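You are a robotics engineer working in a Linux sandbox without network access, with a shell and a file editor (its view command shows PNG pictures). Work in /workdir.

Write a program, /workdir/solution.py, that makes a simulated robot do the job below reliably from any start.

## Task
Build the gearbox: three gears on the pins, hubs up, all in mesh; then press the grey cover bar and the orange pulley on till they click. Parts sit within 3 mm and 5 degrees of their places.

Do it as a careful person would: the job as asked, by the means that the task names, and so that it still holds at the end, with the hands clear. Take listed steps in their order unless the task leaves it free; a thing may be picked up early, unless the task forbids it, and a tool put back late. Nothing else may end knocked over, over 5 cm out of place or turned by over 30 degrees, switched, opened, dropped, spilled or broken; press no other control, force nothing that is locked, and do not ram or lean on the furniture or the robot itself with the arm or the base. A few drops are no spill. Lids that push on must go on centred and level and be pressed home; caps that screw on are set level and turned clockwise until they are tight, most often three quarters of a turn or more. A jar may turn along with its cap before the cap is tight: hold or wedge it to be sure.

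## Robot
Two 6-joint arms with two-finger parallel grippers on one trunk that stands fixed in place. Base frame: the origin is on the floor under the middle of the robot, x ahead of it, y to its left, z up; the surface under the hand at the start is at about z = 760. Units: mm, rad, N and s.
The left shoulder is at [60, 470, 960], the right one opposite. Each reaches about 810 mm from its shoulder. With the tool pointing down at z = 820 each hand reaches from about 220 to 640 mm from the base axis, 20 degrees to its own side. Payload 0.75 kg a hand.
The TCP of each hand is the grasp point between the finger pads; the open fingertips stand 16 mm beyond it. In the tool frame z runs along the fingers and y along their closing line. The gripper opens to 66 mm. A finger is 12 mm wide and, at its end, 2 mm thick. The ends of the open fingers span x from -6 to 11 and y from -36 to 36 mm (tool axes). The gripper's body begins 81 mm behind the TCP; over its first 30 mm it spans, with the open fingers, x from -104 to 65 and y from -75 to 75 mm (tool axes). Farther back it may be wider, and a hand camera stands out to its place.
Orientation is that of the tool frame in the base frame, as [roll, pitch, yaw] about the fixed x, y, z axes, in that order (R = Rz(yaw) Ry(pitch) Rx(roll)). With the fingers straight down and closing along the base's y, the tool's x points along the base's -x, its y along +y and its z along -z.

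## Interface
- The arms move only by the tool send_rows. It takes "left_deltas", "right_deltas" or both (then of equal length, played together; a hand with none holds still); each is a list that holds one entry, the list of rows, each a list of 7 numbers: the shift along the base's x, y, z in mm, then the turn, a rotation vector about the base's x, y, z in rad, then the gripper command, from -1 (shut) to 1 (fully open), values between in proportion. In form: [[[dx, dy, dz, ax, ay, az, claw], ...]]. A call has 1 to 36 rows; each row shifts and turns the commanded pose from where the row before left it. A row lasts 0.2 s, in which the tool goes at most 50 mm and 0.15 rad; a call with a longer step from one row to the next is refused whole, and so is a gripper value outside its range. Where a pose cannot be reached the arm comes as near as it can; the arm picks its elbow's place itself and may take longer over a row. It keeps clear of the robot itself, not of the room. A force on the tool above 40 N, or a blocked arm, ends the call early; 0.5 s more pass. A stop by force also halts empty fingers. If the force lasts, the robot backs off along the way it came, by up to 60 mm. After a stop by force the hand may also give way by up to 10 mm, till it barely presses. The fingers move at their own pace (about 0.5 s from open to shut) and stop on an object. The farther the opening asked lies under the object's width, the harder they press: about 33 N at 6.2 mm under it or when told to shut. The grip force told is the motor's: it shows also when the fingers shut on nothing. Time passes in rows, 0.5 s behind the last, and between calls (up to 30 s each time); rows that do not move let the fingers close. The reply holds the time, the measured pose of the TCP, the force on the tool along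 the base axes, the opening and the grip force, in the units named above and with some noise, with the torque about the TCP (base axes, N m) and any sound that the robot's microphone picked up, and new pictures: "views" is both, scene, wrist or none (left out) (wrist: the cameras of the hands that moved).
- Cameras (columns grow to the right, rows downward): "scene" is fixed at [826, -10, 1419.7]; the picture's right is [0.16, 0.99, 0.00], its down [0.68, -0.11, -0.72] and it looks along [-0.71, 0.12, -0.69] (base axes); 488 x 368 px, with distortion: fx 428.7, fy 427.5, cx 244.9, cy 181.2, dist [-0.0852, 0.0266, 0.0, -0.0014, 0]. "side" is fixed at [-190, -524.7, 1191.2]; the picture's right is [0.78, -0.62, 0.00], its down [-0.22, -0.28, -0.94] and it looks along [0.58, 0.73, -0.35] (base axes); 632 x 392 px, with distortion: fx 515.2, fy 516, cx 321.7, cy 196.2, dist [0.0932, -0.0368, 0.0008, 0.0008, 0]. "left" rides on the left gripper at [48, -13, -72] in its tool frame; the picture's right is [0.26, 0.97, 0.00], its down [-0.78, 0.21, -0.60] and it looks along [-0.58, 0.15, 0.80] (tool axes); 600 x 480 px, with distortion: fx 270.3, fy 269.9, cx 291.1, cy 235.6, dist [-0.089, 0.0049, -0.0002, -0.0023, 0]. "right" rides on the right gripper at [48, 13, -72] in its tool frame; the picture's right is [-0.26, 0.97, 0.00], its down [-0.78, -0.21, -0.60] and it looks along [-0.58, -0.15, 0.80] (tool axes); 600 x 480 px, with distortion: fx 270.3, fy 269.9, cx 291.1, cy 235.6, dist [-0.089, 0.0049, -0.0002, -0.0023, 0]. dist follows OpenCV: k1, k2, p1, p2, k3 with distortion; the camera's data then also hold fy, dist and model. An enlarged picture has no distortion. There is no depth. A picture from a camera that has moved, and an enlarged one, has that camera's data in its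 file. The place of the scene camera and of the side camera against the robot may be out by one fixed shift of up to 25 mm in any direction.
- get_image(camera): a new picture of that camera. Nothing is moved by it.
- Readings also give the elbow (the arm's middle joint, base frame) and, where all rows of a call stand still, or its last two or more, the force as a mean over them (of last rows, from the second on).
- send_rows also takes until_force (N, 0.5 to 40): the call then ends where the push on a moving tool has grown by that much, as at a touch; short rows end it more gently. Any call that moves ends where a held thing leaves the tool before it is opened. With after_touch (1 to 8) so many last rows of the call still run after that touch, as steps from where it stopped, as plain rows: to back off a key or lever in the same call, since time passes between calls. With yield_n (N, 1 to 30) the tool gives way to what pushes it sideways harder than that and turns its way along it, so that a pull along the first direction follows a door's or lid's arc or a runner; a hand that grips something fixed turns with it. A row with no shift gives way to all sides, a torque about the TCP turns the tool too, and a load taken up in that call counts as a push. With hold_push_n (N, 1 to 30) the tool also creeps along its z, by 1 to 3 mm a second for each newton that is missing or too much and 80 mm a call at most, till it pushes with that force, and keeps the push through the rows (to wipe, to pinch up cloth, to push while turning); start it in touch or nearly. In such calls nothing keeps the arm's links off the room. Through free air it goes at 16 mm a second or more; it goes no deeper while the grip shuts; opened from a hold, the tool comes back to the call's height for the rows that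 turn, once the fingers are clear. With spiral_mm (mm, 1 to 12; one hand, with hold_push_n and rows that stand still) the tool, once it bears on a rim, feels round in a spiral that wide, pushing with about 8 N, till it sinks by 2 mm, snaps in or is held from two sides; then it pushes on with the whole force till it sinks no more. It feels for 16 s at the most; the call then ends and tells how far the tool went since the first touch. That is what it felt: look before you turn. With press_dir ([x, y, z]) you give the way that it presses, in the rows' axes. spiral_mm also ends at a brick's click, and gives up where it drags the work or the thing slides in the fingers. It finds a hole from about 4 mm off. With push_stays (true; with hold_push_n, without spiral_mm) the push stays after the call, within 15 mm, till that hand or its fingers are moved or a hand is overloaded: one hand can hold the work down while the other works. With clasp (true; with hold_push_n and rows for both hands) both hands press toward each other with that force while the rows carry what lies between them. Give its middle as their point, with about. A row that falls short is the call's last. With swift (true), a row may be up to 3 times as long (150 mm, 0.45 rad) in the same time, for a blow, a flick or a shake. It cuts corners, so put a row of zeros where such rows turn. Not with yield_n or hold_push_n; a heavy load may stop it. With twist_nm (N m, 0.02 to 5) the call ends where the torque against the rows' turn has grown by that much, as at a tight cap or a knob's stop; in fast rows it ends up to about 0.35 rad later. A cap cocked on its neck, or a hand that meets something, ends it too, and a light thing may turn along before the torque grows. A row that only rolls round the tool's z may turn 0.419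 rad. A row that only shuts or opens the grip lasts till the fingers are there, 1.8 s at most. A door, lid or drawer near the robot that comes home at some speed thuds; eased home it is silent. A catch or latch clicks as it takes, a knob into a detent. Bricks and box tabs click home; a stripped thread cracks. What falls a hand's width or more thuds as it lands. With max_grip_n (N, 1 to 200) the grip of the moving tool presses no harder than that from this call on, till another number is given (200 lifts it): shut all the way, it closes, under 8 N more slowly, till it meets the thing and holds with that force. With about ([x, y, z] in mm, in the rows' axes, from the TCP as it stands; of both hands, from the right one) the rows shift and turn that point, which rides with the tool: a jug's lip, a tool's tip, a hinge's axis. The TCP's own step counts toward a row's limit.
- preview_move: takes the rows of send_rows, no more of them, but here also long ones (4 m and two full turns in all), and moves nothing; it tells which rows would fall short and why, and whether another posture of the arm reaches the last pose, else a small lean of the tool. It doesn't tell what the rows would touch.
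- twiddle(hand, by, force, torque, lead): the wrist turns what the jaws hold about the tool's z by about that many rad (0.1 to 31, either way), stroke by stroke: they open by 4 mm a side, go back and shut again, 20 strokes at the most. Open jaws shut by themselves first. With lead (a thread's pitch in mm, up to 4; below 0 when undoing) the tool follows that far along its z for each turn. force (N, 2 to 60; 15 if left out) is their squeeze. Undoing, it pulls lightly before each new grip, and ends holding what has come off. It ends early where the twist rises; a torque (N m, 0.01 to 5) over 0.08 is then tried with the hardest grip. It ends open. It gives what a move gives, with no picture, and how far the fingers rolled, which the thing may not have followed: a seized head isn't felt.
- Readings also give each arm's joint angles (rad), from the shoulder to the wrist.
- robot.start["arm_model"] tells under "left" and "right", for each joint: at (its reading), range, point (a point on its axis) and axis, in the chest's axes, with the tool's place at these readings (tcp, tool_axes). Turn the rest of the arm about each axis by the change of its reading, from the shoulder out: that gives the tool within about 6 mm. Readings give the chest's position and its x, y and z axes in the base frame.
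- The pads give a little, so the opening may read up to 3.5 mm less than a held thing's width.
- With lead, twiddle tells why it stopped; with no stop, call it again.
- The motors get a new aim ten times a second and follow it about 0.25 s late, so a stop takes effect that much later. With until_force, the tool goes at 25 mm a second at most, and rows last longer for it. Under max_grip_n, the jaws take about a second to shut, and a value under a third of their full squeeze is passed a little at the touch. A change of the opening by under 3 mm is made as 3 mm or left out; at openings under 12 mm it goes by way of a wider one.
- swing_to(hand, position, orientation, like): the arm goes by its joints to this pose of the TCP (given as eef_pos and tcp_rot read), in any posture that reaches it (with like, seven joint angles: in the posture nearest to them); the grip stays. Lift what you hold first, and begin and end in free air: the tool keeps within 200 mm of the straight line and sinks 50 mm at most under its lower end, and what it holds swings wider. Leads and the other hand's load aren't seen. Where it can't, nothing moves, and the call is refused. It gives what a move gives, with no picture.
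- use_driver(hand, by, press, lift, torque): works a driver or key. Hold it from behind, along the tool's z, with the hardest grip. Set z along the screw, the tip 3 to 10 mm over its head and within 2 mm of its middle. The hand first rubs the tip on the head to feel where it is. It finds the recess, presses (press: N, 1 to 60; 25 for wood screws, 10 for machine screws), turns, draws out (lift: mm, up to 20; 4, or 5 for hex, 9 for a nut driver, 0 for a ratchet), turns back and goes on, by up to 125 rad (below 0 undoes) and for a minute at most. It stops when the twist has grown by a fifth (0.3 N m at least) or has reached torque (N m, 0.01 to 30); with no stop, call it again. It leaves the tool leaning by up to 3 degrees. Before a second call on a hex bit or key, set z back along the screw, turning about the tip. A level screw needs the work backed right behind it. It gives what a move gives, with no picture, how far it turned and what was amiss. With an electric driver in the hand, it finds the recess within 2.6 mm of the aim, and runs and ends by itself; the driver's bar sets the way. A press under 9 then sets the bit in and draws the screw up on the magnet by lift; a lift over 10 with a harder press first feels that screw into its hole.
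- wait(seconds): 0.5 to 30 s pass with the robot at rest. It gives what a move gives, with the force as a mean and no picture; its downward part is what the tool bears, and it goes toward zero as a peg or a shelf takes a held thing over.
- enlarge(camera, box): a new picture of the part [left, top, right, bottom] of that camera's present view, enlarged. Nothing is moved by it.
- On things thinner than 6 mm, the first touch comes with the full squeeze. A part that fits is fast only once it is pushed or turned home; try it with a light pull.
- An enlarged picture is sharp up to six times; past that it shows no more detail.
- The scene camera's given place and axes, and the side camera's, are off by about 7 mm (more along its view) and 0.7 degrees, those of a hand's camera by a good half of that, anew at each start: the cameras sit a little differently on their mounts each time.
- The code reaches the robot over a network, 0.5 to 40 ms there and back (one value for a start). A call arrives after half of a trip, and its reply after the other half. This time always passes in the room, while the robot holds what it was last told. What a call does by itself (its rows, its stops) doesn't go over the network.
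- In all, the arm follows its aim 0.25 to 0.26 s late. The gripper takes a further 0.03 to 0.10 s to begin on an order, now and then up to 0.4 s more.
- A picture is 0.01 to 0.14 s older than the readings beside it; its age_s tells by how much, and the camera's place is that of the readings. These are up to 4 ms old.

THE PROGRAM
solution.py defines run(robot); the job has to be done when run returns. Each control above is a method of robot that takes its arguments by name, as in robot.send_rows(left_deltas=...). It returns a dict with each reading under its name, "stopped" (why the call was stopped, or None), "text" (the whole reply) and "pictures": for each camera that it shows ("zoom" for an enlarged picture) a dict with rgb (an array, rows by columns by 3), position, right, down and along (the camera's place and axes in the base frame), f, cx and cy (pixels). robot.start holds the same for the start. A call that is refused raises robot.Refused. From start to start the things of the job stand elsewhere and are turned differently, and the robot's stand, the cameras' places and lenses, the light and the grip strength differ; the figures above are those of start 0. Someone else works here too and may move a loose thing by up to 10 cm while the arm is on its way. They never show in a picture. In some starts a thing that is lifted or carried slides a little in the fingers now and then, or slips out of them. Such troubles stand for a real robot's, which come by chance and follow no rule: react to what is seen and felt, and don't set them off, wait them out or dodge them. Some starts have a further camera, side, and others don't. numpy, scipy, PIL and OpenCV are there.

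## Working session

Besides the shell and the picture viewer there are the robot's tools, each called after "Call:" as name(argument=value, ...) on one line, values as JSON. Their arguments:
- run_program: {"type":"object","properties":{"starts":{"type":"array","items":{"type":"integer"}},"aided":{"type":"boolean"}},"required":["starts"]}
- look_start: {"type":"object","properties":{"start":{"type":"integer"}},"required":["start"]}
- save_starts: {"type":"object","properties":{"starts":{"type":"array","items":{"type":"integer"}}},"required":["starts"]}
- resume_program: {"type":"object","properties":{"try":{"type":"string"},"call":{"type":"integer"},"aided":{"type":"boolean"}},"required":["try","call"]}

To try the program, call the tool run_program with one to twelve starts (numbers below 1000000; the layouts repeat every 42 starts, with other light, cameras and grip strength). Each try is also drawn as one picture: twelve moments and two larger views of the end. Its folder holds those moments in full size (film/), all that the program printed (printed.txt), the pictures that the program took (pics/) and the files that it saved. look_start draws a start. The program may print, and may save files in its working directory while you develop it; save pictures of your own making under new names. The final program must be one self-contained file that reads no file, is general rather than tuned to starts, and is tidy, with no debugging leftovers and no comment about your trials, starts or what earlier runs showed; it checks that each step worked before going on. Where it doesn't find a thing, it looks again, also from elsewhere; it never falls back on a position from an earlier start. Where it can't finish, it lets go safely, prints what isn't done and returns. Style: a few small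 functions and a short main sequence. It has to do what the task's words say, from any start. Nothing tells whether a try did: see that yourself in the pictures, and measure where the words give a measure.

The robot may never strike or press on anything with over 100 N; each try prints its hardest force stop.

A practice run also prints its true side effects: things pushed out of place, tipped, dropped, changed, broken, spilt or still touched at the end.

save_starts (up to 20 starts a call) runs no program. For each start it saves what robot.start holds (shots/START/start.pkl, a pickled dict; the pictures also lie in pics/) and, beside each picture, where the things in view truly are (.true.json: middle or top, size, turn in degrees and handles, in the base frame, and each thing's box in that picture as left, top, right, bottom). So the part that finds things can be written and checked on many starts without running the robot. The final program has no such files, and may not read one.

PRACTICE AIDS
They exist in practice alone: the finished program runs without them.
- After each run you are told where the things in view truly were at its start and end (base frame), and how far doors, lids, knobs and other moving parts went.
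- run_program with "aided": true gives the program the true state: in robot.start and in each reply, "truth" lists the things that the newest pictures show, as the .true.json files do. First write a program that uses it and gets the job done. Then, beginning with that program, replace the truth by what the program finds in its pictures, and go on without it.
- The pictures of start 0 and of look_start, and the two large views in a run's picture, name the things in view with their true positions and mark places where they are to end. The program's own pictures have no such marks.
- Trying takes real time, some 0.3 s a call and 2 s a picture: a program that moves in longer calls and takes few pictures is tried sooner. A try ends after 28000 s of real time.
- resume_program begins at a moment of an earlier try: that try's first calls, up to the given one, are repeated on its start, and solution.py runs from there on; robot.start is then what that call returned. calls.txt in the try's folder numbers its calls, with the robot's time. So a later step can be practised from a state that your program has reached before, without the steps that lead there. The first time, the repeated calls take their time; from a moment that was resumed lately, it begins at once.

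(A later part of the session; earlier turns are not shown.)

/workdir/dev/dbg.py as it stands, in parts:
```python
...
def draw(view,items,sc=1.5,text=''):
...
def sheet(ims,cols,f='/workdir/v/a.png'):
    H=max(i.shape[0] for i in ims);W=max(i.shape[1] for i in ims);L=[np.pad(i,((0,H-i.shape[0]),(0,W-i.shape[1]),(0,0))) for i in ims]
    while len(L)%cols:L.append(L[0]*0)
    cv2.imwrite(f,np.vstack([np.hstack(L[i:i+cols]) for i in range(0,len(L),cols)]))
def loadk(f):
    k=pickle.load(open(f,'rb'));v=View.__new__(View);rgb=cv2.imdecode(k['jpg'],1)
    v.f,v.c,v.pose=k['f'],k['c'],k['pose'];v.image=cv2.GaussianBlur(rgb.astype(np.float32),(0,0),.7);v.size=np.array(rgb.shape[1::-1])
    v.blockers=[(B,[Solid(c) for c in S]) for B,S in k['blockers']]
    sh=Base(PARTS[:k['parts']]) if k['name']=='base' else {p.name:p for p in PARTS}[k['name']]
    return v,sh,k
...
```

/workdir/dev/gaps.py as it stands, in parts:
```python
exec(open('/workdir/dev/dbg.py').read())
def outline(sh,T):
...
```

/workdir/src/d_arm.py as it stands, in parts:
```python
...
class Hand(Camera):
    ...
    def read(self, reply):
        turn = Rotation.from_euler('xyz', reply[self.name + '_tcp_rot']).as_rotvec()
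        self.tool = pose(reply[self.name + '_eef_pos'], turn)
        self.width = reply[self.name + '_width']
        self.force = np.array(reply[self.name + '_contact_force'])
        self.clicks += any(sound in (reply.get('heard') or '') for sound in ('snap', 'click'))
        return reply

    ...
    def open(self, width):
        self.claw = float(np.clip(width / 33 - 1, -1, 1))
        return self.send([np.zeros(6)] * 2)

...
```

Call:
run_program(starts=[1,2,3,4,5,6,7,9], aided=true)

```text
start 1: the program ran to its end; ended at 430 s after 275 calls; force stops 0; side effects: none; picture: runs/042_start1/film.png
truly, at the start (base frame, mm): gearbox base middle [448.0, 96.0, 794.0], turned -85.0 degrees; white gear middle [377.0, 301.0, 768.0], turned -45.0 degrees; red gear middle [353.0, 117.0, 768.0], turned 3.0 degrees; blue gear middle [317.0, 23.0, 776.0], turned 9.0 degrees; cover bar middle [362.0, -139.0, 764.0], turned -153.0 degrees; pulley middle [510.0, -28.0, 766.0], turned -113.0 degrees; test button middle [576.0, 288.0, 780.0], slid to -0.0 (shut 0.0, open 2.0); tester contact spring middle [571.0, 332.0, 785.0], slid to -0.0 (shut 0.0, open 2.0); green practice board middle [545.0, 115.0, 774.0], turned -90.0 degrees; steel board holder middle [545.0, 115.0, 767.0], turned -90.0 degrees; yellow battery tester middle [595.0, 305.0, 774.0], turned -94.0 degrees; white battery charger middle [670.0, 165.0, 777.0], turned -88.0 degrees; yellow bell button middle [602.0, 473.0, 779.0], slid to -0.0 (shut 0.0, open 2.0); soldering iron middle [611.0, -6.0, 799.0], turned -90.0 degrees; soldering iron rest middle [610.0, 10.0, 783.0], turned -90.0 degrees; servo dial middle [603.0, 519.0, 790.0], turned to 0.0 degrees (shut 0.0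, open 180.0)
truly, at the end (base frame, mm): gearbox base middle [448.0, 96.0, 794.0], turned -85.0 degrees; white gear middle [496.0, 135.0, 770.0], turned -149.0 degrees; red gear middle [488.0, 83.0, 798.0], turned -6.0 degrees; blue gear middle [327.0, -52.0, 776.0], turned 14.0 degrees; cover bar middle [468.0, 92.0, 799.0], turned -86.0 degrees; pulley middle [372.0, 286.0, 777.0], turned -98.0 degrees; tester contact spring middle [571.0, 332.0, 785.0], slid to -0.0 (shut 0.0, open 2.0); kitchen scale tare button middle [574.0, -375.0, 779.0], slid to -0.0 (shut 0.0, open 2.0); test button middle [576.0, 288.0, 780.0], slid to -0.0 (shut 0.0, open 2.0); yellow battery tester middle [595.0, 305.0, 774.0], turned -94.0 degrees; mug middle [580.0, -520.0, 807.0], turned -120.0 degrees; yellow bell button middle [602.0, 473.0, 779.0], slid to -0.0 (shut 0.0, open 2.0); top desk drawer middle [435.0, -369.0, 618.0], slid to 0.0 (shut 0.0, open 360.0); servo dial middle [603.0, 519.0, 790.0], turned to 0.0 degrees (shut 0.0, open 180.0); motor switch middle [593.0, 569.0, 782.0], slid to 0.0 (shut 0.0, open 12.0); green practice board middle [545.0, 115.0, 774.0], turned -90.0 degrees
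truly, parts that move: test button slides from 0 (shut) to 2 (open) mm: -0 at the start, -0 to -0 on the way, -0 at the end; tester contact spring slides from 0 (shut) to 2 (open) mm: -0 at the start, -0 to -0 on the way, -0 at the end; yellow bell button slides from 0 (shut) to 2 (open) mm: -0 at the start, -0 to -0 on the way, -0 at the end; servo dial turns from 0 (shut) to 180 (open) degrees: 0 at the start, 0 to 0 on the way, 0 at the end; motor switch slides from 0 (shut) to 12 (open) mm: 0 at the start, 0 to 0 on the way, 0 at the end; top desk drawer slides from 0 (shut) to 360 (open) mm: 0 at the start, 0 to 0 on the way, 0 at the end; kitchen scale tare button slides from 0 (shut) to 2 (open) mm: -0 at the start, -0 to -0 on the way, -0 at the end; yellow propeller turns from 0 (shut) to 360 (open) degrees: -0 at the start, -0 to -0 on the way, -0 at the end
drop white gear on 0 c47 up 20 [-34.  58.  10.] 134
drop red gear on 0 c93 up 9 [14. 19. 53.] 67
skip blue gear the blue gear is not where it was
c207 #89 heard: thud / stopped in row 28 (left hand): the held thing left the tool
skip cover bar the cover bar is not in the hand
drop pulley on 0 c256 up 2 [-195.  -49.   17.] 90

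start 2: the program ran to its end; ended at 595 s after 323 calls; force stops 0; side effects: gear pulley is still touched; picture: runs/042_start2/film.png
truly, at the start (base frame, mm): gearbox base middle [394.0, -11.0, 794.0], turned -83.0 degrees; white gear middle [403.0, -151.0, 768.0], turned 153.0 degrees; red gear middle [441.0, 140.0, 768.0], turned 175.0 degrees; blue gear middle [362.0, 132.0, 776.0], turned 119.0 degrees; cover bar middle [258.0, -83.0, 764.0], turned 78.0 degrees; pulley middle [322.0, -233.0, 766.0], turned 144.0 degrees; green practice board middle [495.0, -35.0, 774.0], turned -90.0 degrees; steel board holder middle [495.0, -35.0, 767.0], turned -90.0 degrees; tester contact spring middle [521.0, 182.0, 785.0], slid to -0.0 (shut 0.0, open 2.0); test button middle [526.0, 138.0, 780.0], slid to -0.0 (shut 0.0, open 2.0); soldering iron middle [561.0, -156.0, 799.0], turned -90.0 degrees; yellow battery tester middle [545.0, 155.0, 774.0], turned -94.0 degrees; soldering iron rest middle [560.0, -140.0, 783.0], turned -90.0 degrees
truly, at the end (base frame, mm): gearbox base middle [394.0, -12.0, 794.0], turned -83.0 degrees; white gear middle [390.0, 15.0, 800.0], turned 170.0 degrees; red gear middle [394.0, -13.0, 807.0], turned 160.0 degrees; blue gear middle [455.0, -29.0, 790.0], turned 158.0 degrees; cover bar middle [441.0, 0.0, 790.0], turned -97.0 degrees; pulley middle [191.0, -115.0, 776.0], turned 166.0 degrees; empty white reel middle [435.0, -595.0, 772.0], turned -70.0 degrees; servo dial middle [553.0, 369.0, 790.0], turned to 0.0 degrees (shut 0.0, open 180.0); motor switch middle [543.0, 419.0, 782.0], slid to 0.0 (shut 0.0, open 12.0); board power switch middle [541.0, 457.0, 782.0], slid to 0.0 (shut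 0.0, open 12.0); yellow bell button middle [552.0, 323.0, 779.0], slid to -0.0 (shut 0.0, open 2.0); tester contact spring middle [521.0, 182.0, 785.0], slid to -0.0 (shut 0.0, open 2.0); soldering iron middle [561.0, -156.0, 799.0], turned -90.0 degrees; test button middle [526.0, 138.0, 780.0], slid to -0.0 (shut 0.0, open 2.0); experiment board middle [600.0, 360.0, 780.0], turned -87.0 degrees; top desk drawer middle [385.0, -519.0, 618.0], slid to 0.0 (shut 0.0, open 360.0)
truly, parts that move: tester contact spring slides from 0 (shut) to 2 (open) mm: -0 at the start, -0 to -0 on the way, -0 at the end; test button slides from 0 (shut) to 2 (open) mm: -0 at the start, -0 to -0 on the way, -0 at the end; servo dial turns from 0 (shut) to 180 (open) degrees: 0 at the start, 0 to 0 on the way, 0 at the end; board power switch slides from 0 (shut) to 12 (open) mm: 0 at the start, 0 to 0 on the way, 0 at the end; yellow bell button slides from 0 (shut) to 2 (open) mm: -0 at the start, -0 to -0 on the way, -0 at the end; top desk drawer slides from 0 (shut) to 360 (open) mm: 0 at the start, 0 to 0 on the way, 0 at the end; spray head slides from 0 (shut) to 5 (open) mm: -0 at the start, -0 to -0 on the way, -0 at the end; soldering switch slides from 0 (shut) to 12 (open) mm: 0 at the start, 0 to 0 on the way, 0 at the end
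drop blue gear on 2 c149 up 13 [97. 66. 16.] 0
drop blue gear on 2 c179 up 6 [ 59. -69.  16.] 0
drop blue gear on 2 c211 up 10 [32. 52. 30.] 52
drop cover bar on 2 c256 up 16 [-6. 50. 30.] 135
drop pulley on 2 c310 up 7 [  86. -219.   16.] 83

start 3: the program ran to its end; ended at 529 s after 283 calls; force stops 0; side effects: none; picture: runs/042_start3/film.png
truly, at the start (base frame, mm): gearbox base middle [367.0, 21.0, 794.0], turned -108.0 degrees; white gear middle [509.0, -100.0, 768.0], turned 180.0 degrees; red gear middle [352.0, -115.0, 768.0], turned -164.0 degrees; blue gear middle [403.0, 182.0, 776.0], turned 63.0 degrees; cover bar middle [505.0, 159.0, 764.0], turned -75.0 degrees; pulley middle [476.0, 33.0, 766.0], turned -151.0 degrees; soldering iron middle [611.0, -106.0, 799.0], turned -90.0 degrees; green practice board middle [545.0, 15.0, 774.0], turned -90.0 degrees; soldering iron rest middle [610.0, -90.0, 783.0], turned -90.0 degrees; steel board holder middle [545.0, 15.0, 767.0], turned -90.0 degrees; test button middle [576.0, 188.0, 780.0], slid to -0.0 (shut 0.0, open 2.0); tester contact spring middle [571.0, 232.0, 785.0], slid to -0.0 (shut 0.0, open 2.0); first bay contact spring middle [626.0, 80.0, 791.0], slid to -0.0 (shut 0.0, open 2.0); yellow battery tester middle [595.0, 205.0, 774.0], turned -94.0 degrees; soldering iron lead middle [723.0, -234.0, 766.0]; kitchen scale tare button middle [574.0, -475.0, 779.0], slid to -0.0 (shut 0.0, open 2.0)
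truly, at the end (base frame, mm): gearbox base middle [367.0, 21.0, 794.0], turned -108.0 degrees; white gear middle [375.0, 47.0, 800.0], turned -155.0 degrees; red gear middle [366.0, 20.0, 807.0], turned -152.0 degrees; blue gear middle [356.0, -11.0, 822.0], turned 45.0 degrees; cover bar middle [367.0, 21.0, 821.0], turned -108.0 degrees; pulley middle [346.0, -34.0, 833.0], turned -102.0 degrees; empty white reel middle [485.0, -545.0, 772.0], turned -70.0 degrees; kitchen scale tare button middle [574.0, -475.0, 779.0], slid to -0.0 (shut 0.0, open 2.0); tester contact spring middle [571.0, 232.0, 785.0], slid to -0.0 (shut 0.0, open 2.0); servo dial middle [603.0, 419.0, 790.0], turned to 0.0 degrees (shut 0.0, open 180.0); yellow bell button middle [602.0, 373.0, 779.0], slid to -0.0 (shut 0.0, open 2.0); motor switch middle [593.0, 469.0, 782.0], slid to 0.0 (shut 0.0, open 12.0); board power switch middle [591.0, 507.0, 782.0], slid to 0.0 (shut 0.0, open 12.0); test button middle [576.0, 188.0, 780.0], slid to -0.0 (shut 0.0, open 2.0); top desk drawer middle [435.0, -469.0, 618.0], slid to 0.0 (shut 0.0, open 360.0); yellow battery tester middle [595.0, 205.0, 774.0], turned -94.0 degrees
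truly, parts that move: test button slides from 0 (shut) to 2 (open) mm: -0 at the start, -0 to -0 on the way, -0 at the end; tester contact spring slides from 0 (shut) to 2 (open) mm: -0 at the start, -0 to -0 on the way, -0 at the end; first bay contact spring slides from 0 (shut) to 2 (open) mm: -0 at the start, -0 to -0 on the way, -0 at the end; kitchen scale tare button slides from 0 (shut) to 2 (open) mm: -0 at the start, -0 to -0 on the way, -0 at the end; servo dial turns from 0 (shut) to 180 (open) degrees: 0 at the start, 0 to 0 on the way, 0 at the end; yellow bell button slides from 0 (shut) to 2 (open) mm: -0 at the start, -0 to -0 on the way, -0 at the end; motor switch slides from 0 (shut) to 12 (open) mm: 0 at the start, 0 to 0 on the way, 0 at the end; board power switch slides from 0 (shut) to 12 (open) mm: 0 at the start, 0 to 0 on the way, 0 at the end
c238 #118 heard: snap
drop pulley on 4 c270 up 16 [55. -2. 73.] 6

start 4: the program ran to its end; ended at 484 s after 258 calls; force stops 0; side effects: none; picture: runs/042_start4/film.png
truly, at the start (base frame, mm): gearbox base middle [375.0, -24.0, 794.0], turned -88.0 degrees; white gear middle [319.0, -261.0, 768.0], turned 123.0 degrees; red gear middle [458.0, 176.0, 768.0], turned 175.0 degrees; blue gear middle [425.0, -180.0, 776.0], turned 87.0 degrees; cover bar middle [294.0, -101.0, 764.0], turned -86.0 degrees; pulley middle [298.0, 129.0, 766.0], turned 112.0 degrees; green practice board middle [495.0, -35.0, 774.0], turned -90.0 degrees; steel board holder middle [495.0, -35.0, 767.0], turned -90.0 degrees; soldering iron middle [561.0, -156.0, 799.0], turned -90.0 degrees; soldering iron rest middle [560.0, -140.0, 783.0], turned -90.0 degrees; test button middle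 [526.0, 138.0, 780.0], slid to -0.0 (shut 0.0, open 2.0); yellow battery tester middle [545.0, 155.0, 774.0], turned -94.0 degrees; white battery charger middle [620.0, 15.0, 777.0], turned -88.0 degrees; yellow bell button middle [552.0, 323.0, 779.0], slid to -0.0 (shut 0.0, open 2.0); servo dial middle [553.0, 369.0, 790.0], turned to 0.0 degrees (shut 0.0, open 180.0); yellow propeller middle [650.0, 270.0, 806.0], turned to -0.0 degrees (shut 0.0, open 360.0)
truly, at the end (base frame, mm): gearbox base middle [375.0, -25.0, 794.0], turned -88.0 degrees; white gear middle [374.0, 3.0, 800.0], turned 113.0 degrees; red gear middle [375.0, -26.0, 807.0], turned 161.0 degrees; blue gear middle [377.0, -58.0, 822.0], turned 98.0 degrees; cover bar middle [323.0, -10.0, 764.0], turned -85.0 degrees; pulley middle [304.0, -74.0, 771.0], turned 75.0 degrees; servo dial middle [553.0, 369.0, 790.0], turned to 0.0 degrees (shut 0.0, open 180.0); motor switch middle [543.0, 419.0, 782.0], slid to 0.0 (shut 0.0, open 12.0); yellow bell button middle [552.0, 323.0, 779.0], slid to -0.0 (shut 0.0, open 2.0); empty white reel middle [435.0, -595.0, 772.0], turned -70.0 degrees; tester contact spring middle [521.0, 182.0, 785.0], slid to -0.0 (shut 0.0, open 2.0); soldering iron middle [561.0, -156.0, 799.0], turned -90.0 degrees; experiment board middle [600.0, 360.0, 780.0], turned -87.0 degrees; test button middle [526.0, 138.0, 780.0], slid to -0.0 (shut 0.0, open 2.0); yellow battery tester middle [545.0, 155.0, 774.0], turned -94.0 degrees; kitchen scale middle [610.0, -470.0, 769.0], turned -90.0 degrees
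truly, parts that move: test button slides from 0 (shut) to 2 (open) mm: -0 at the start, -0 to -0 on the way, -0 at the end; yellow bell button slides from 0 (shut) to 2 (open) mm: -0 at the start, -0 to -0 on the way, -0 at the end; servo dial turns from 0 (shut) to 180 (open) degrees: 0 at the start, 0 to 0 on the way, 0 at the end; yellow propeller turns from 0 (shut) to 360 (open) degrees: -0 at the start, -0 to -0 on the way, -0 at the end; motor switch slides from 0 (shut) to 12 (open) mm: 0 at the start, 0 to 0 on the way, 0 at the end; top desk drawer slides from 0 (shut) to 360 (open) mm: 0 at the start, 0 to 0 on the way, 0 at the end; board power switch slides from 0 (shut) to 12 (open) mm: 0 at the start, 0 to 0 on the way, 0 at the end; tester contact spring slides from 0 (shut) to 2 (open) mm: -0 at the start, -0 to -0 on the way, -0 at the end
drop cover bar on 3 c192 up 52 [-20. -51.   4.] 0
skip cover bar gone
drop pulley on 3 c245 up 10 [ 56. -73.  11.] 163

start 5: the program ran to its end; ended at 479 s after 272 calls; force stops 0; side effects: none; picture: runs/042_start5/film.png
truly, at the start (base frame, mm): gearbox base middle [335.0, -58.0, 794.0], turned -92.0 degrees; white gear middle [320.0, -246.0, 768.0], turned 101.0 degrees; red gear middle [347.0, 115.0, 768.0], turned -179.0 degrees; blue gear middle [279.0, 184.0, 776.0], turned 75.0 degrees; cover bar middle [248.0, 47.0, 764.0], turned -105.0 degrees; pulley middle [445.0, -158.0, 766.0], turned 137.0 degrees; green practice board middle [495.0, -35.0, 774.0], turned -90.0 degrees; test button middle [526.0, 138.0, 780.0], slid to -0.0 (shut 0.0, open 2.0); steel board holder middle [495.0, -35.0, 767.0], turned -90.0 degrees; yellow battery tester middle [545.0, 155.0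, 774.0], turned -94.0 degrees; soldering iron middle [561.0, -155.0, 799.0], turned -90.0 degrees; yellow bell button middle [552.0, 323.0, 779.0], slid to -0.0 (shut 0.0, open 2.0); soldering iron rest middle [560.0, -140.0, 783.0], turned -90.0 degrees; second bay contact spring middle [577.0, -4.0, 791.0], slid to -0.0 (shut 0.0, open 2.0); servo dial middle [552.0, 370.0, 790.0], turned to 0.0 degrees (shut 0.0, open 180.0); yellow propeller middle [650.0, 270.0, 806.0], turned to -0.0 degrees (shut 0.0, open 360.0)
truly, at the end (base frame, mm): gearbox base middle [335.0, -58.0, 794.0], turned -92.0 degrees; white gear middle [336.0, -30.0, 800.0], turned 107.0 degrees; red gear middle [334.0, -59.0, 807.0], turned 172.0 degrees; blue gear middle [334.0, -92.0, 822.0], turned 138.0 degrees; cover bar middle [335.0, -58.0, 821.0], turned -92.0 degrees; pulley middle [336.0, -96.0, 841.0], turned 177.0 degrees; empty white reel middle [435.0, -595.0, 772.0], turned -70.0 degrees; servo dial middle [552.0, 370.0, 790.0], turned to 0.0 degrees (shut 0.0, open 180.0); board power switch middle [541.0, 457.0, 782.0], slid to 0.0 (shut 0.0, open 12.0); yellow bell button middle [552.0, 323.0, 779.0], slid to -0.0 (shut 0.0, open 2.0); tester contact spring middle [521.0, 182.0, 785.0], slid to -0.0 (shut 0.0, open 2.0); soldering iron middle [561.0, -155.0, 799.0], turned -90.0 degrees; test button middle [526.0, 138.0, 780.0], slid to -0.0 (shut 0.0, open 2.0); experiment board middle [600.0, 360.0, 780.0], turned -87.0 degrees; kitchen scale middle [610.0, -470.0, 769.0], turned -90.0 degrees; yellow battery tester middle [545.0, 155.0, 774.0], turned -94.0 degrees
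truly, parts that move: test button slides from 0 (shut) to 2 (open) mm: -0 at the start, -0 to -0 on the way, -0 at the end; yellow bell button slides from 0 (shut) to 2 (open) mm: -0 at the start, -0 to -0 on the way, -0 at the end; second bay contact spring slides from 0 (shut) to 2 (open) mm: -0 at the start, -0 to -0 on the way, -0 at the end; servo dial turns from 0 (shut) to 180 (open) degrees: 0 at the start, 0 to 0 on the way, 0 at the end; yellow propeller turns from 0 (shut) to 360 (open) degrees: -0 at the start, -0 to -0 on the way, -0 at the end; board power switch slides from 0 (shut) to 12 (open) mm: 0 at the start, 0 to 0 on the way, 0 at the end; top desk drawer slides from 0 (shut) to 360 (open) mm: 0 at the start, 0 to 0 on the way, 0 at the end; spray head slides from 0 (shut) to 5 (open) mm: -0 at the start, -0 to -0 on the way, -0 at the end
c230 #114 heard: snap
drop pulley on 4 c259 up 4 [34.  6. 81.] 42

start 6: the program ran to its end; ended at 498 s after 274 calls; force stops 0; side effects: none; picture: runs/042_start6/film.png
truly, at the start (base frame, mm): gearbox base middle [375.0, 47.0, 794.0], turned -71.0 degrees; white gear middle [341.0, -90.0, 768.0], turned 121.0 degrees; red gear middle [453.0, -134.0, 768.0], turned -93.0 degrees; blue gear middle [385.0, 208.0, 776.0], turned -134.0 degrees; cover bar middle [262.0, -11.0, 764.0], turned 79.0 degrees; pulley middle [397.0, -215.0, 766.0], turned 112.0 degrees; test button middle [526.0, 138.0, 780.0], slid to -0.0 (shut 0.0, open 2.0); yellow battery tester middle [545.0, 155.0, 774.0], turned -94.0 degrees; green practice board middle [495.0, -35.0, 774.0], turned -90.0 degrees; steel board holder middle [495.0, -35.0, 767.0], turned -90.0 degrees; soldering iron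 middle [561.0, -155.0, 799.0], turned -90.0 degrees; soldering iron rest middle [560.0, -140.0, 783.0], turned -90.0 degrees; yellow bell button middle [552.0, 323.0, 779.0], slid to -0.0 (shut 0.0, open 2.0); white battery charger middle [620.0, 15.0, 777.0], turned -88.0 degrees; servo dial middle [552.0, 370.0, 790.0], turned to 0.0 degrees (shut 0.0, open 180.0); yellow propeller middle [650.0, 270.0, 806.0], turned to -0.0 degrees (shut 0.0, open 360.0)
truly, at the end (base frame, mm): gearbox base middle [375.0, 47.0, 794.0], turned -71.0 degrees; white gear middle [366.0, 74.0, 800.0], turned 103.0 degrees; red gear middle [375.0, 46.0, 807.0], turned -74.0 degrees; blue gear middle [386.0, 15.0, 822.0], turned -147.0 degrees; cover bar middle [355.0, 190.0, 764.0], turned -174.0 degrees; pulley middle [422.0, -13.0, 796.0], turned -68.0 degrees; empty white reel middle [435.0, -595.0, 772.0], turned -70.0 degrees; servo dial middle [552.0, 370.0, 790.0], turned to 0.0 degrees (shut 0.0, open 180.0); motor switch middle [543.0, 419.0, 782.0], slid to 0.0 (shut 0.0, open 12.0); board power switch middle [541.0, 457.0, 782.0], slid to 0.0 (shut 0.0, open 12.0); yellow bell button middle [552.0, 323.0, 779.0], slid to -0.0 (shut 0.0, open 2.0); soldering iron middle [561.0, -155.0, 799.0], turned -90.0 degrees; test button middle [526.0, 138.0, 780.0], slid to -0.0 (shut 0.0, open 2.0); experiment board middle [600.0, 360.0, 780.0], turned -87.0 degrees; kitchen scale middle [610.0, -470.0, 769.0], turned -90.0 degrees; yellow battery tester middle [545.0, 155.0, 774.0], turned -94.0 degrees
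truly, parts that move: test button slides from 0 (shut) to 2 (open) mm: -0 at the start, -0 to -0 on the way, -0 at the end; yellow bell button slides from 0 (shut) to 2 (open) mm: -0 at the start, -0 to -0 on the way, -0 at the end; servo dial turns from 0 (shut) to 180 (open) degrees: 0 at the start, 0 to 0 on the way, 0 at the end; yellow propeller turns from 0 (shut) to 360 (open) degrees: -0 at the start, -0 to -0 on the way, -0 at the end; board power switch slides from 0 (shut) to 12 (open) mm: 0 at the start, 0 to 0 on the way, 0 at the end; motor switch slides from 0 (shut) to 12 (open) mm: 0 at the start, 0 to 0 on the way, 0 at the end; kitchen scale tare button slides from 0 (shut) to 2 (open) mm: -0 at the start, -0 to -0 on the way, -0 at the end; top desk drawer slides from 0 (shut) to 360 (open) mm: 0 at the start, 0 to 0 on the way, 0 at the end
skip cover bar the cover bar is not in the hand
drop pulley on 3 c231 up 9 [-34.  93.   6.] 0
drop pulley on 3 c259 up 26 [69. 24. 36.] 180

start 7: the program ran to its end; ended at 587 s after 300 calls; force stops 0; side effects: none; picture: runs/042_start7/film.png
truly, at the start (base frame, mm): gearbox base middle [393.0, -41.0, 794.0], turned -90.0 degrees; white gear middle [339.0, -285.0, 768.0], turned 40.0 degrees; red gear middle [456.0, 123.0, 768.0], turned -50.0 degrees; blue gear middle [392.0, 220.0, 776.0], turned -105.0 degrees; cover bar middle [278.0, 48.0, 764.0], turned 106.0 degrees; pulley middle [317.0, -204.0, 766.0], turned -98.0 degrees; tester contact spring middle [521.0, 182.0, 785.0], slid to -0.0 (shut 0.0, open 2.0); test button middle [526.0, 138.0, 780.0], slid to -0.0 (shut 0.0, open 2.0); yellow battery tester middle [545.0, 155.0, 774.0], turned -94.0 degrees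; yellow bell button middle [552.0, 323.0, 779.0], slid to -0.0 (shut 0.0, open 2.0); servo dial middle [553.0, 369.0, 790.0], turned to 0.0 degrees (shut 0.0, open 180.0); first bay contact spring middle [576.0, 30.0, 791.0], slid to -0.0 (shut 0.0, open 2.0); yellow propeller middle [650.0, 270.0, 806.0], turned to -0.0 degrees (shut 0.0, open 360.0); green practice board middle [495.0, -35.0, 774.0], turned -90.0 degrees; motor switch middle [543.0, 419.0, 782.0], slid to 0.0 (shut 0.0, open 12.0); steel board holder middle [495.0, -35.0, 767.0], turned -90.0 degrees
truly, at the end (base frame, mm): gearbox base middle [393.0, -41.0, 794.0], turned -90.0 degrees; white gear middle [393.0, -13.0, 800.0], turned 57.0 degrees; red gear middle [284.0, -62.0, 768.0], turned -152.0 degrees; blue gear middle [456.0, -91.0, 773.0], turned 38.0 degrees; cover bar middle [392.0, -32.0, 832.0], turned -90.0 degrees; pulley middle [317.0, -204.0, 766.0], turned -98.0 degrees; empty white reel middle [435.0, -595.0, 772.0], turned -70.0 degrees; servo dial middle [553.0, 369.0, 790.0], turned to 0.0 degrees (shut 0.0, open 180.0); motor switch middle [543.0, 419.0, 782.0], slid to 0.0 (shut 0.0, open 12.0); board power switch middle [541.0, 457.0, 782.0], slid to 0.0 (shut 0.0, open 12.0); yellow bell button middle [552.0, 323.0, 779.0], slid to -0.0 (shut 0.0, open 2.0); tester contact spring middle [521.0, 182.0, 785.0], slid to -0.0 (shut 0.0, open 2.0); soldering iron middle [561.0, -156.0, 799.0], turned -90.0 degrees; experiment board middle [600.0, 360.0, 780.0], turned -87.0 degrees; test button middle [526.0, 138.0, 780.0], slid to -0.0 (shut 0.0, open 2.0); top desk drawer middle [385.0, -519.0, 618.0], slid to 0.0 (shut 0.0, open 360.0)
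truly, parts that move: tester contact spring slides from 0 (shut) to 2 (open) mm: -0 at the start, -0 to -0 on the way, -0 at the end; test button slides from 0 (shut) to 2 (open) mm: -0 at the start, -0 to -0 on the way, -0 at the end; yellow bell button slides from 0 (shut) to 2 (open) mm: -0 at the start, -0 to -0 on the way, -0 at the end; servo dial turns from 0 (shut) to 180 (open) degrees: 0 at the start, 0 to 0 on the way, 0 at the end; first bay contact spring slides from 0 (shut) to 2 (open) mm: -0 at the start, -0 to -0 on the way, -0 at the end; yellow propeller turns from 0 (shut) to 360 (open) degrees: -0 at the start, -0 to -0 on the way, -0 at the end; motor switch slides from 0 (shut) to 12 (open) mm: 0 at the start, 0 to 0 on the way, 0 at the end; board power switch slides from 0 (shut) to 12 (open) mm: 0 at the start, 0 to 0 on the way, 0 at the end
drop red gear on 1 c99 up 32 [  21. -111.    8.] 180
drop blue gear on 1 c142 up 65 [50. 59. 13.] 128
drop cover bar on 1 c188 up 48 [-2.  2. 72.] 0
skip pulley the base is nowhere to be seen

start 9: the program ran to its end; ended at 481 s after 277 calls; force stops 0; side effects: none; picture: runs/042_start9/film.png
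truly, at the start (base frame, mm): gearbox base middle [480.0, 3.0, 794.0], turned -74.0 degrees; white gear middle [450.0, -161.0, 768.0], turned -129.0 degrees; red gear middle [358.0, 153.0, 768.0], turned -91.0 degrees; blue gear middle [422.0, -237.0, 776.0], turned -173.0 degrees; cover bar middle [359.0, -60.0, 764.0], turned -100.0 degrees; pulley middle [526.0, -227.0, 766.0], turned 46.0 degrees; green practice board middle [595.0, -35.0, 774.0], turned -90.0 degrees; steel board holder middle [595.0, -35.0, 767.0], turned -90.0 degrees; soldering iron middle [661.0, -156.0, 799.0], turned -90.0 degrees; soldering iron rest middle [660.0, -140.0, 783.0], turned -90.0 degrees; test button middle [626.0, 138.0, 780.0], slid to -0.0 (shut 0.0, open 2.0); white battery charger middle [720.0, 15.0, 777.0], turned -88.0 degrees; yellow battery tester middle [645.0, 155.0, 774.0], turned -94.0 degrees
truly, at the end (base frame, mm): gearbox base middle [480.0, 3.0, 794.0], turned -74.0 degrees; white gear middle [473.0, 30.0, 800.0], turned -102.0 degrees; red gear middle [435.0, -48.0, 773.0], turned 97.0 degrees; blue gear middle [353.0, 33.0, 773.0], turned 103.0 degrees; cover bar middle [408.0, -41.0, 764.0], turned -69.0 degrees; pulley middle [509.0, 20.0, 796.0], turned -36.0 degrees; empty white reel middle [535.0, -595.0, 772.0], turned -70.0 degrees; motor switch middle [643.0, 419.0, 782.0], slid to 0.0 (shut 0.0, open 12.0); servo dial middle [653.0, 369.0, 790.0], turned to 0.0 degrees (shut 0.0, open 180.0); board power switch middle [641.0, 457.0, 782.0], slid to 0.0 (shut 0.0, open 12.0)
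truly, parts that move: test button slides from 0 (shut) to 2 (open) mm: -0 at the start, -0 to -0 on the way, -0 at the end; servo dial turns from 0 (shut) to 180 (open) degrees: 0 at the start, 0 to 0 on the way, 0 at the end; spray head slides from 0 (shut) to 5 (open) mm: -0 at the start, -0 to -0 on the way, -0 at the end; kitchen scale tare button slides from 0 (shut) to 2 (open) mm: -0 at the start, -0 to -0 on the way, -0 at the end; top desk drawer slides from 0 (shut) to 360 (open) mm: 0 at the start, 0 to 0 on the way, 0 at the end; yellow bell button slides from 0 (shut) to 2 (open) mm: -0 at the start, -0 to -0 on the way, -0 at the end; yellow propeller turns from 0 (shut) to 360 (open) degrees: -0 at the start, -0 to -0 on the way, -0 at the end; motor switch slides from 0 (shut) to 12 (open) mm: 0 at the start, 0 to 0 on the way, 0 at the end
drop red gear on 1 c106 up 3 [ 30. -27.  40.] 144
drop blue gear on 1 c153 up 38 [ -49. -106.   13.] 128
drop cover bar on 1 c209 up 61 [ 23. -86.   4.] 180
drop pulley on 1 c264 up 30 [-6. 31. 36.] 0
```

```bash
cd /workdir; cat > dev/zview.py <<'E'
exec(open('/workdir/dev/dbg.py').read())
ims=[]
for f in sorted(glob.glob('/workdir/runs/042_*/z*_zoom.pkl')):
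    for kind in('zoom','hzoom0'):
        v,sh,k=loadk(f.replace('zoom',kind));im=cv2.resize(draw(v,[],1),(230,190))
        cv2.putText(im,f"{f.split('start')[1][:5]} {k['truth']['tilt']}",(2,14),0,.5,(0,255,255),1);ims.append(im)
sheet(ims,8)
E
python3 dev/zview.py
```

```text
(no output)
```

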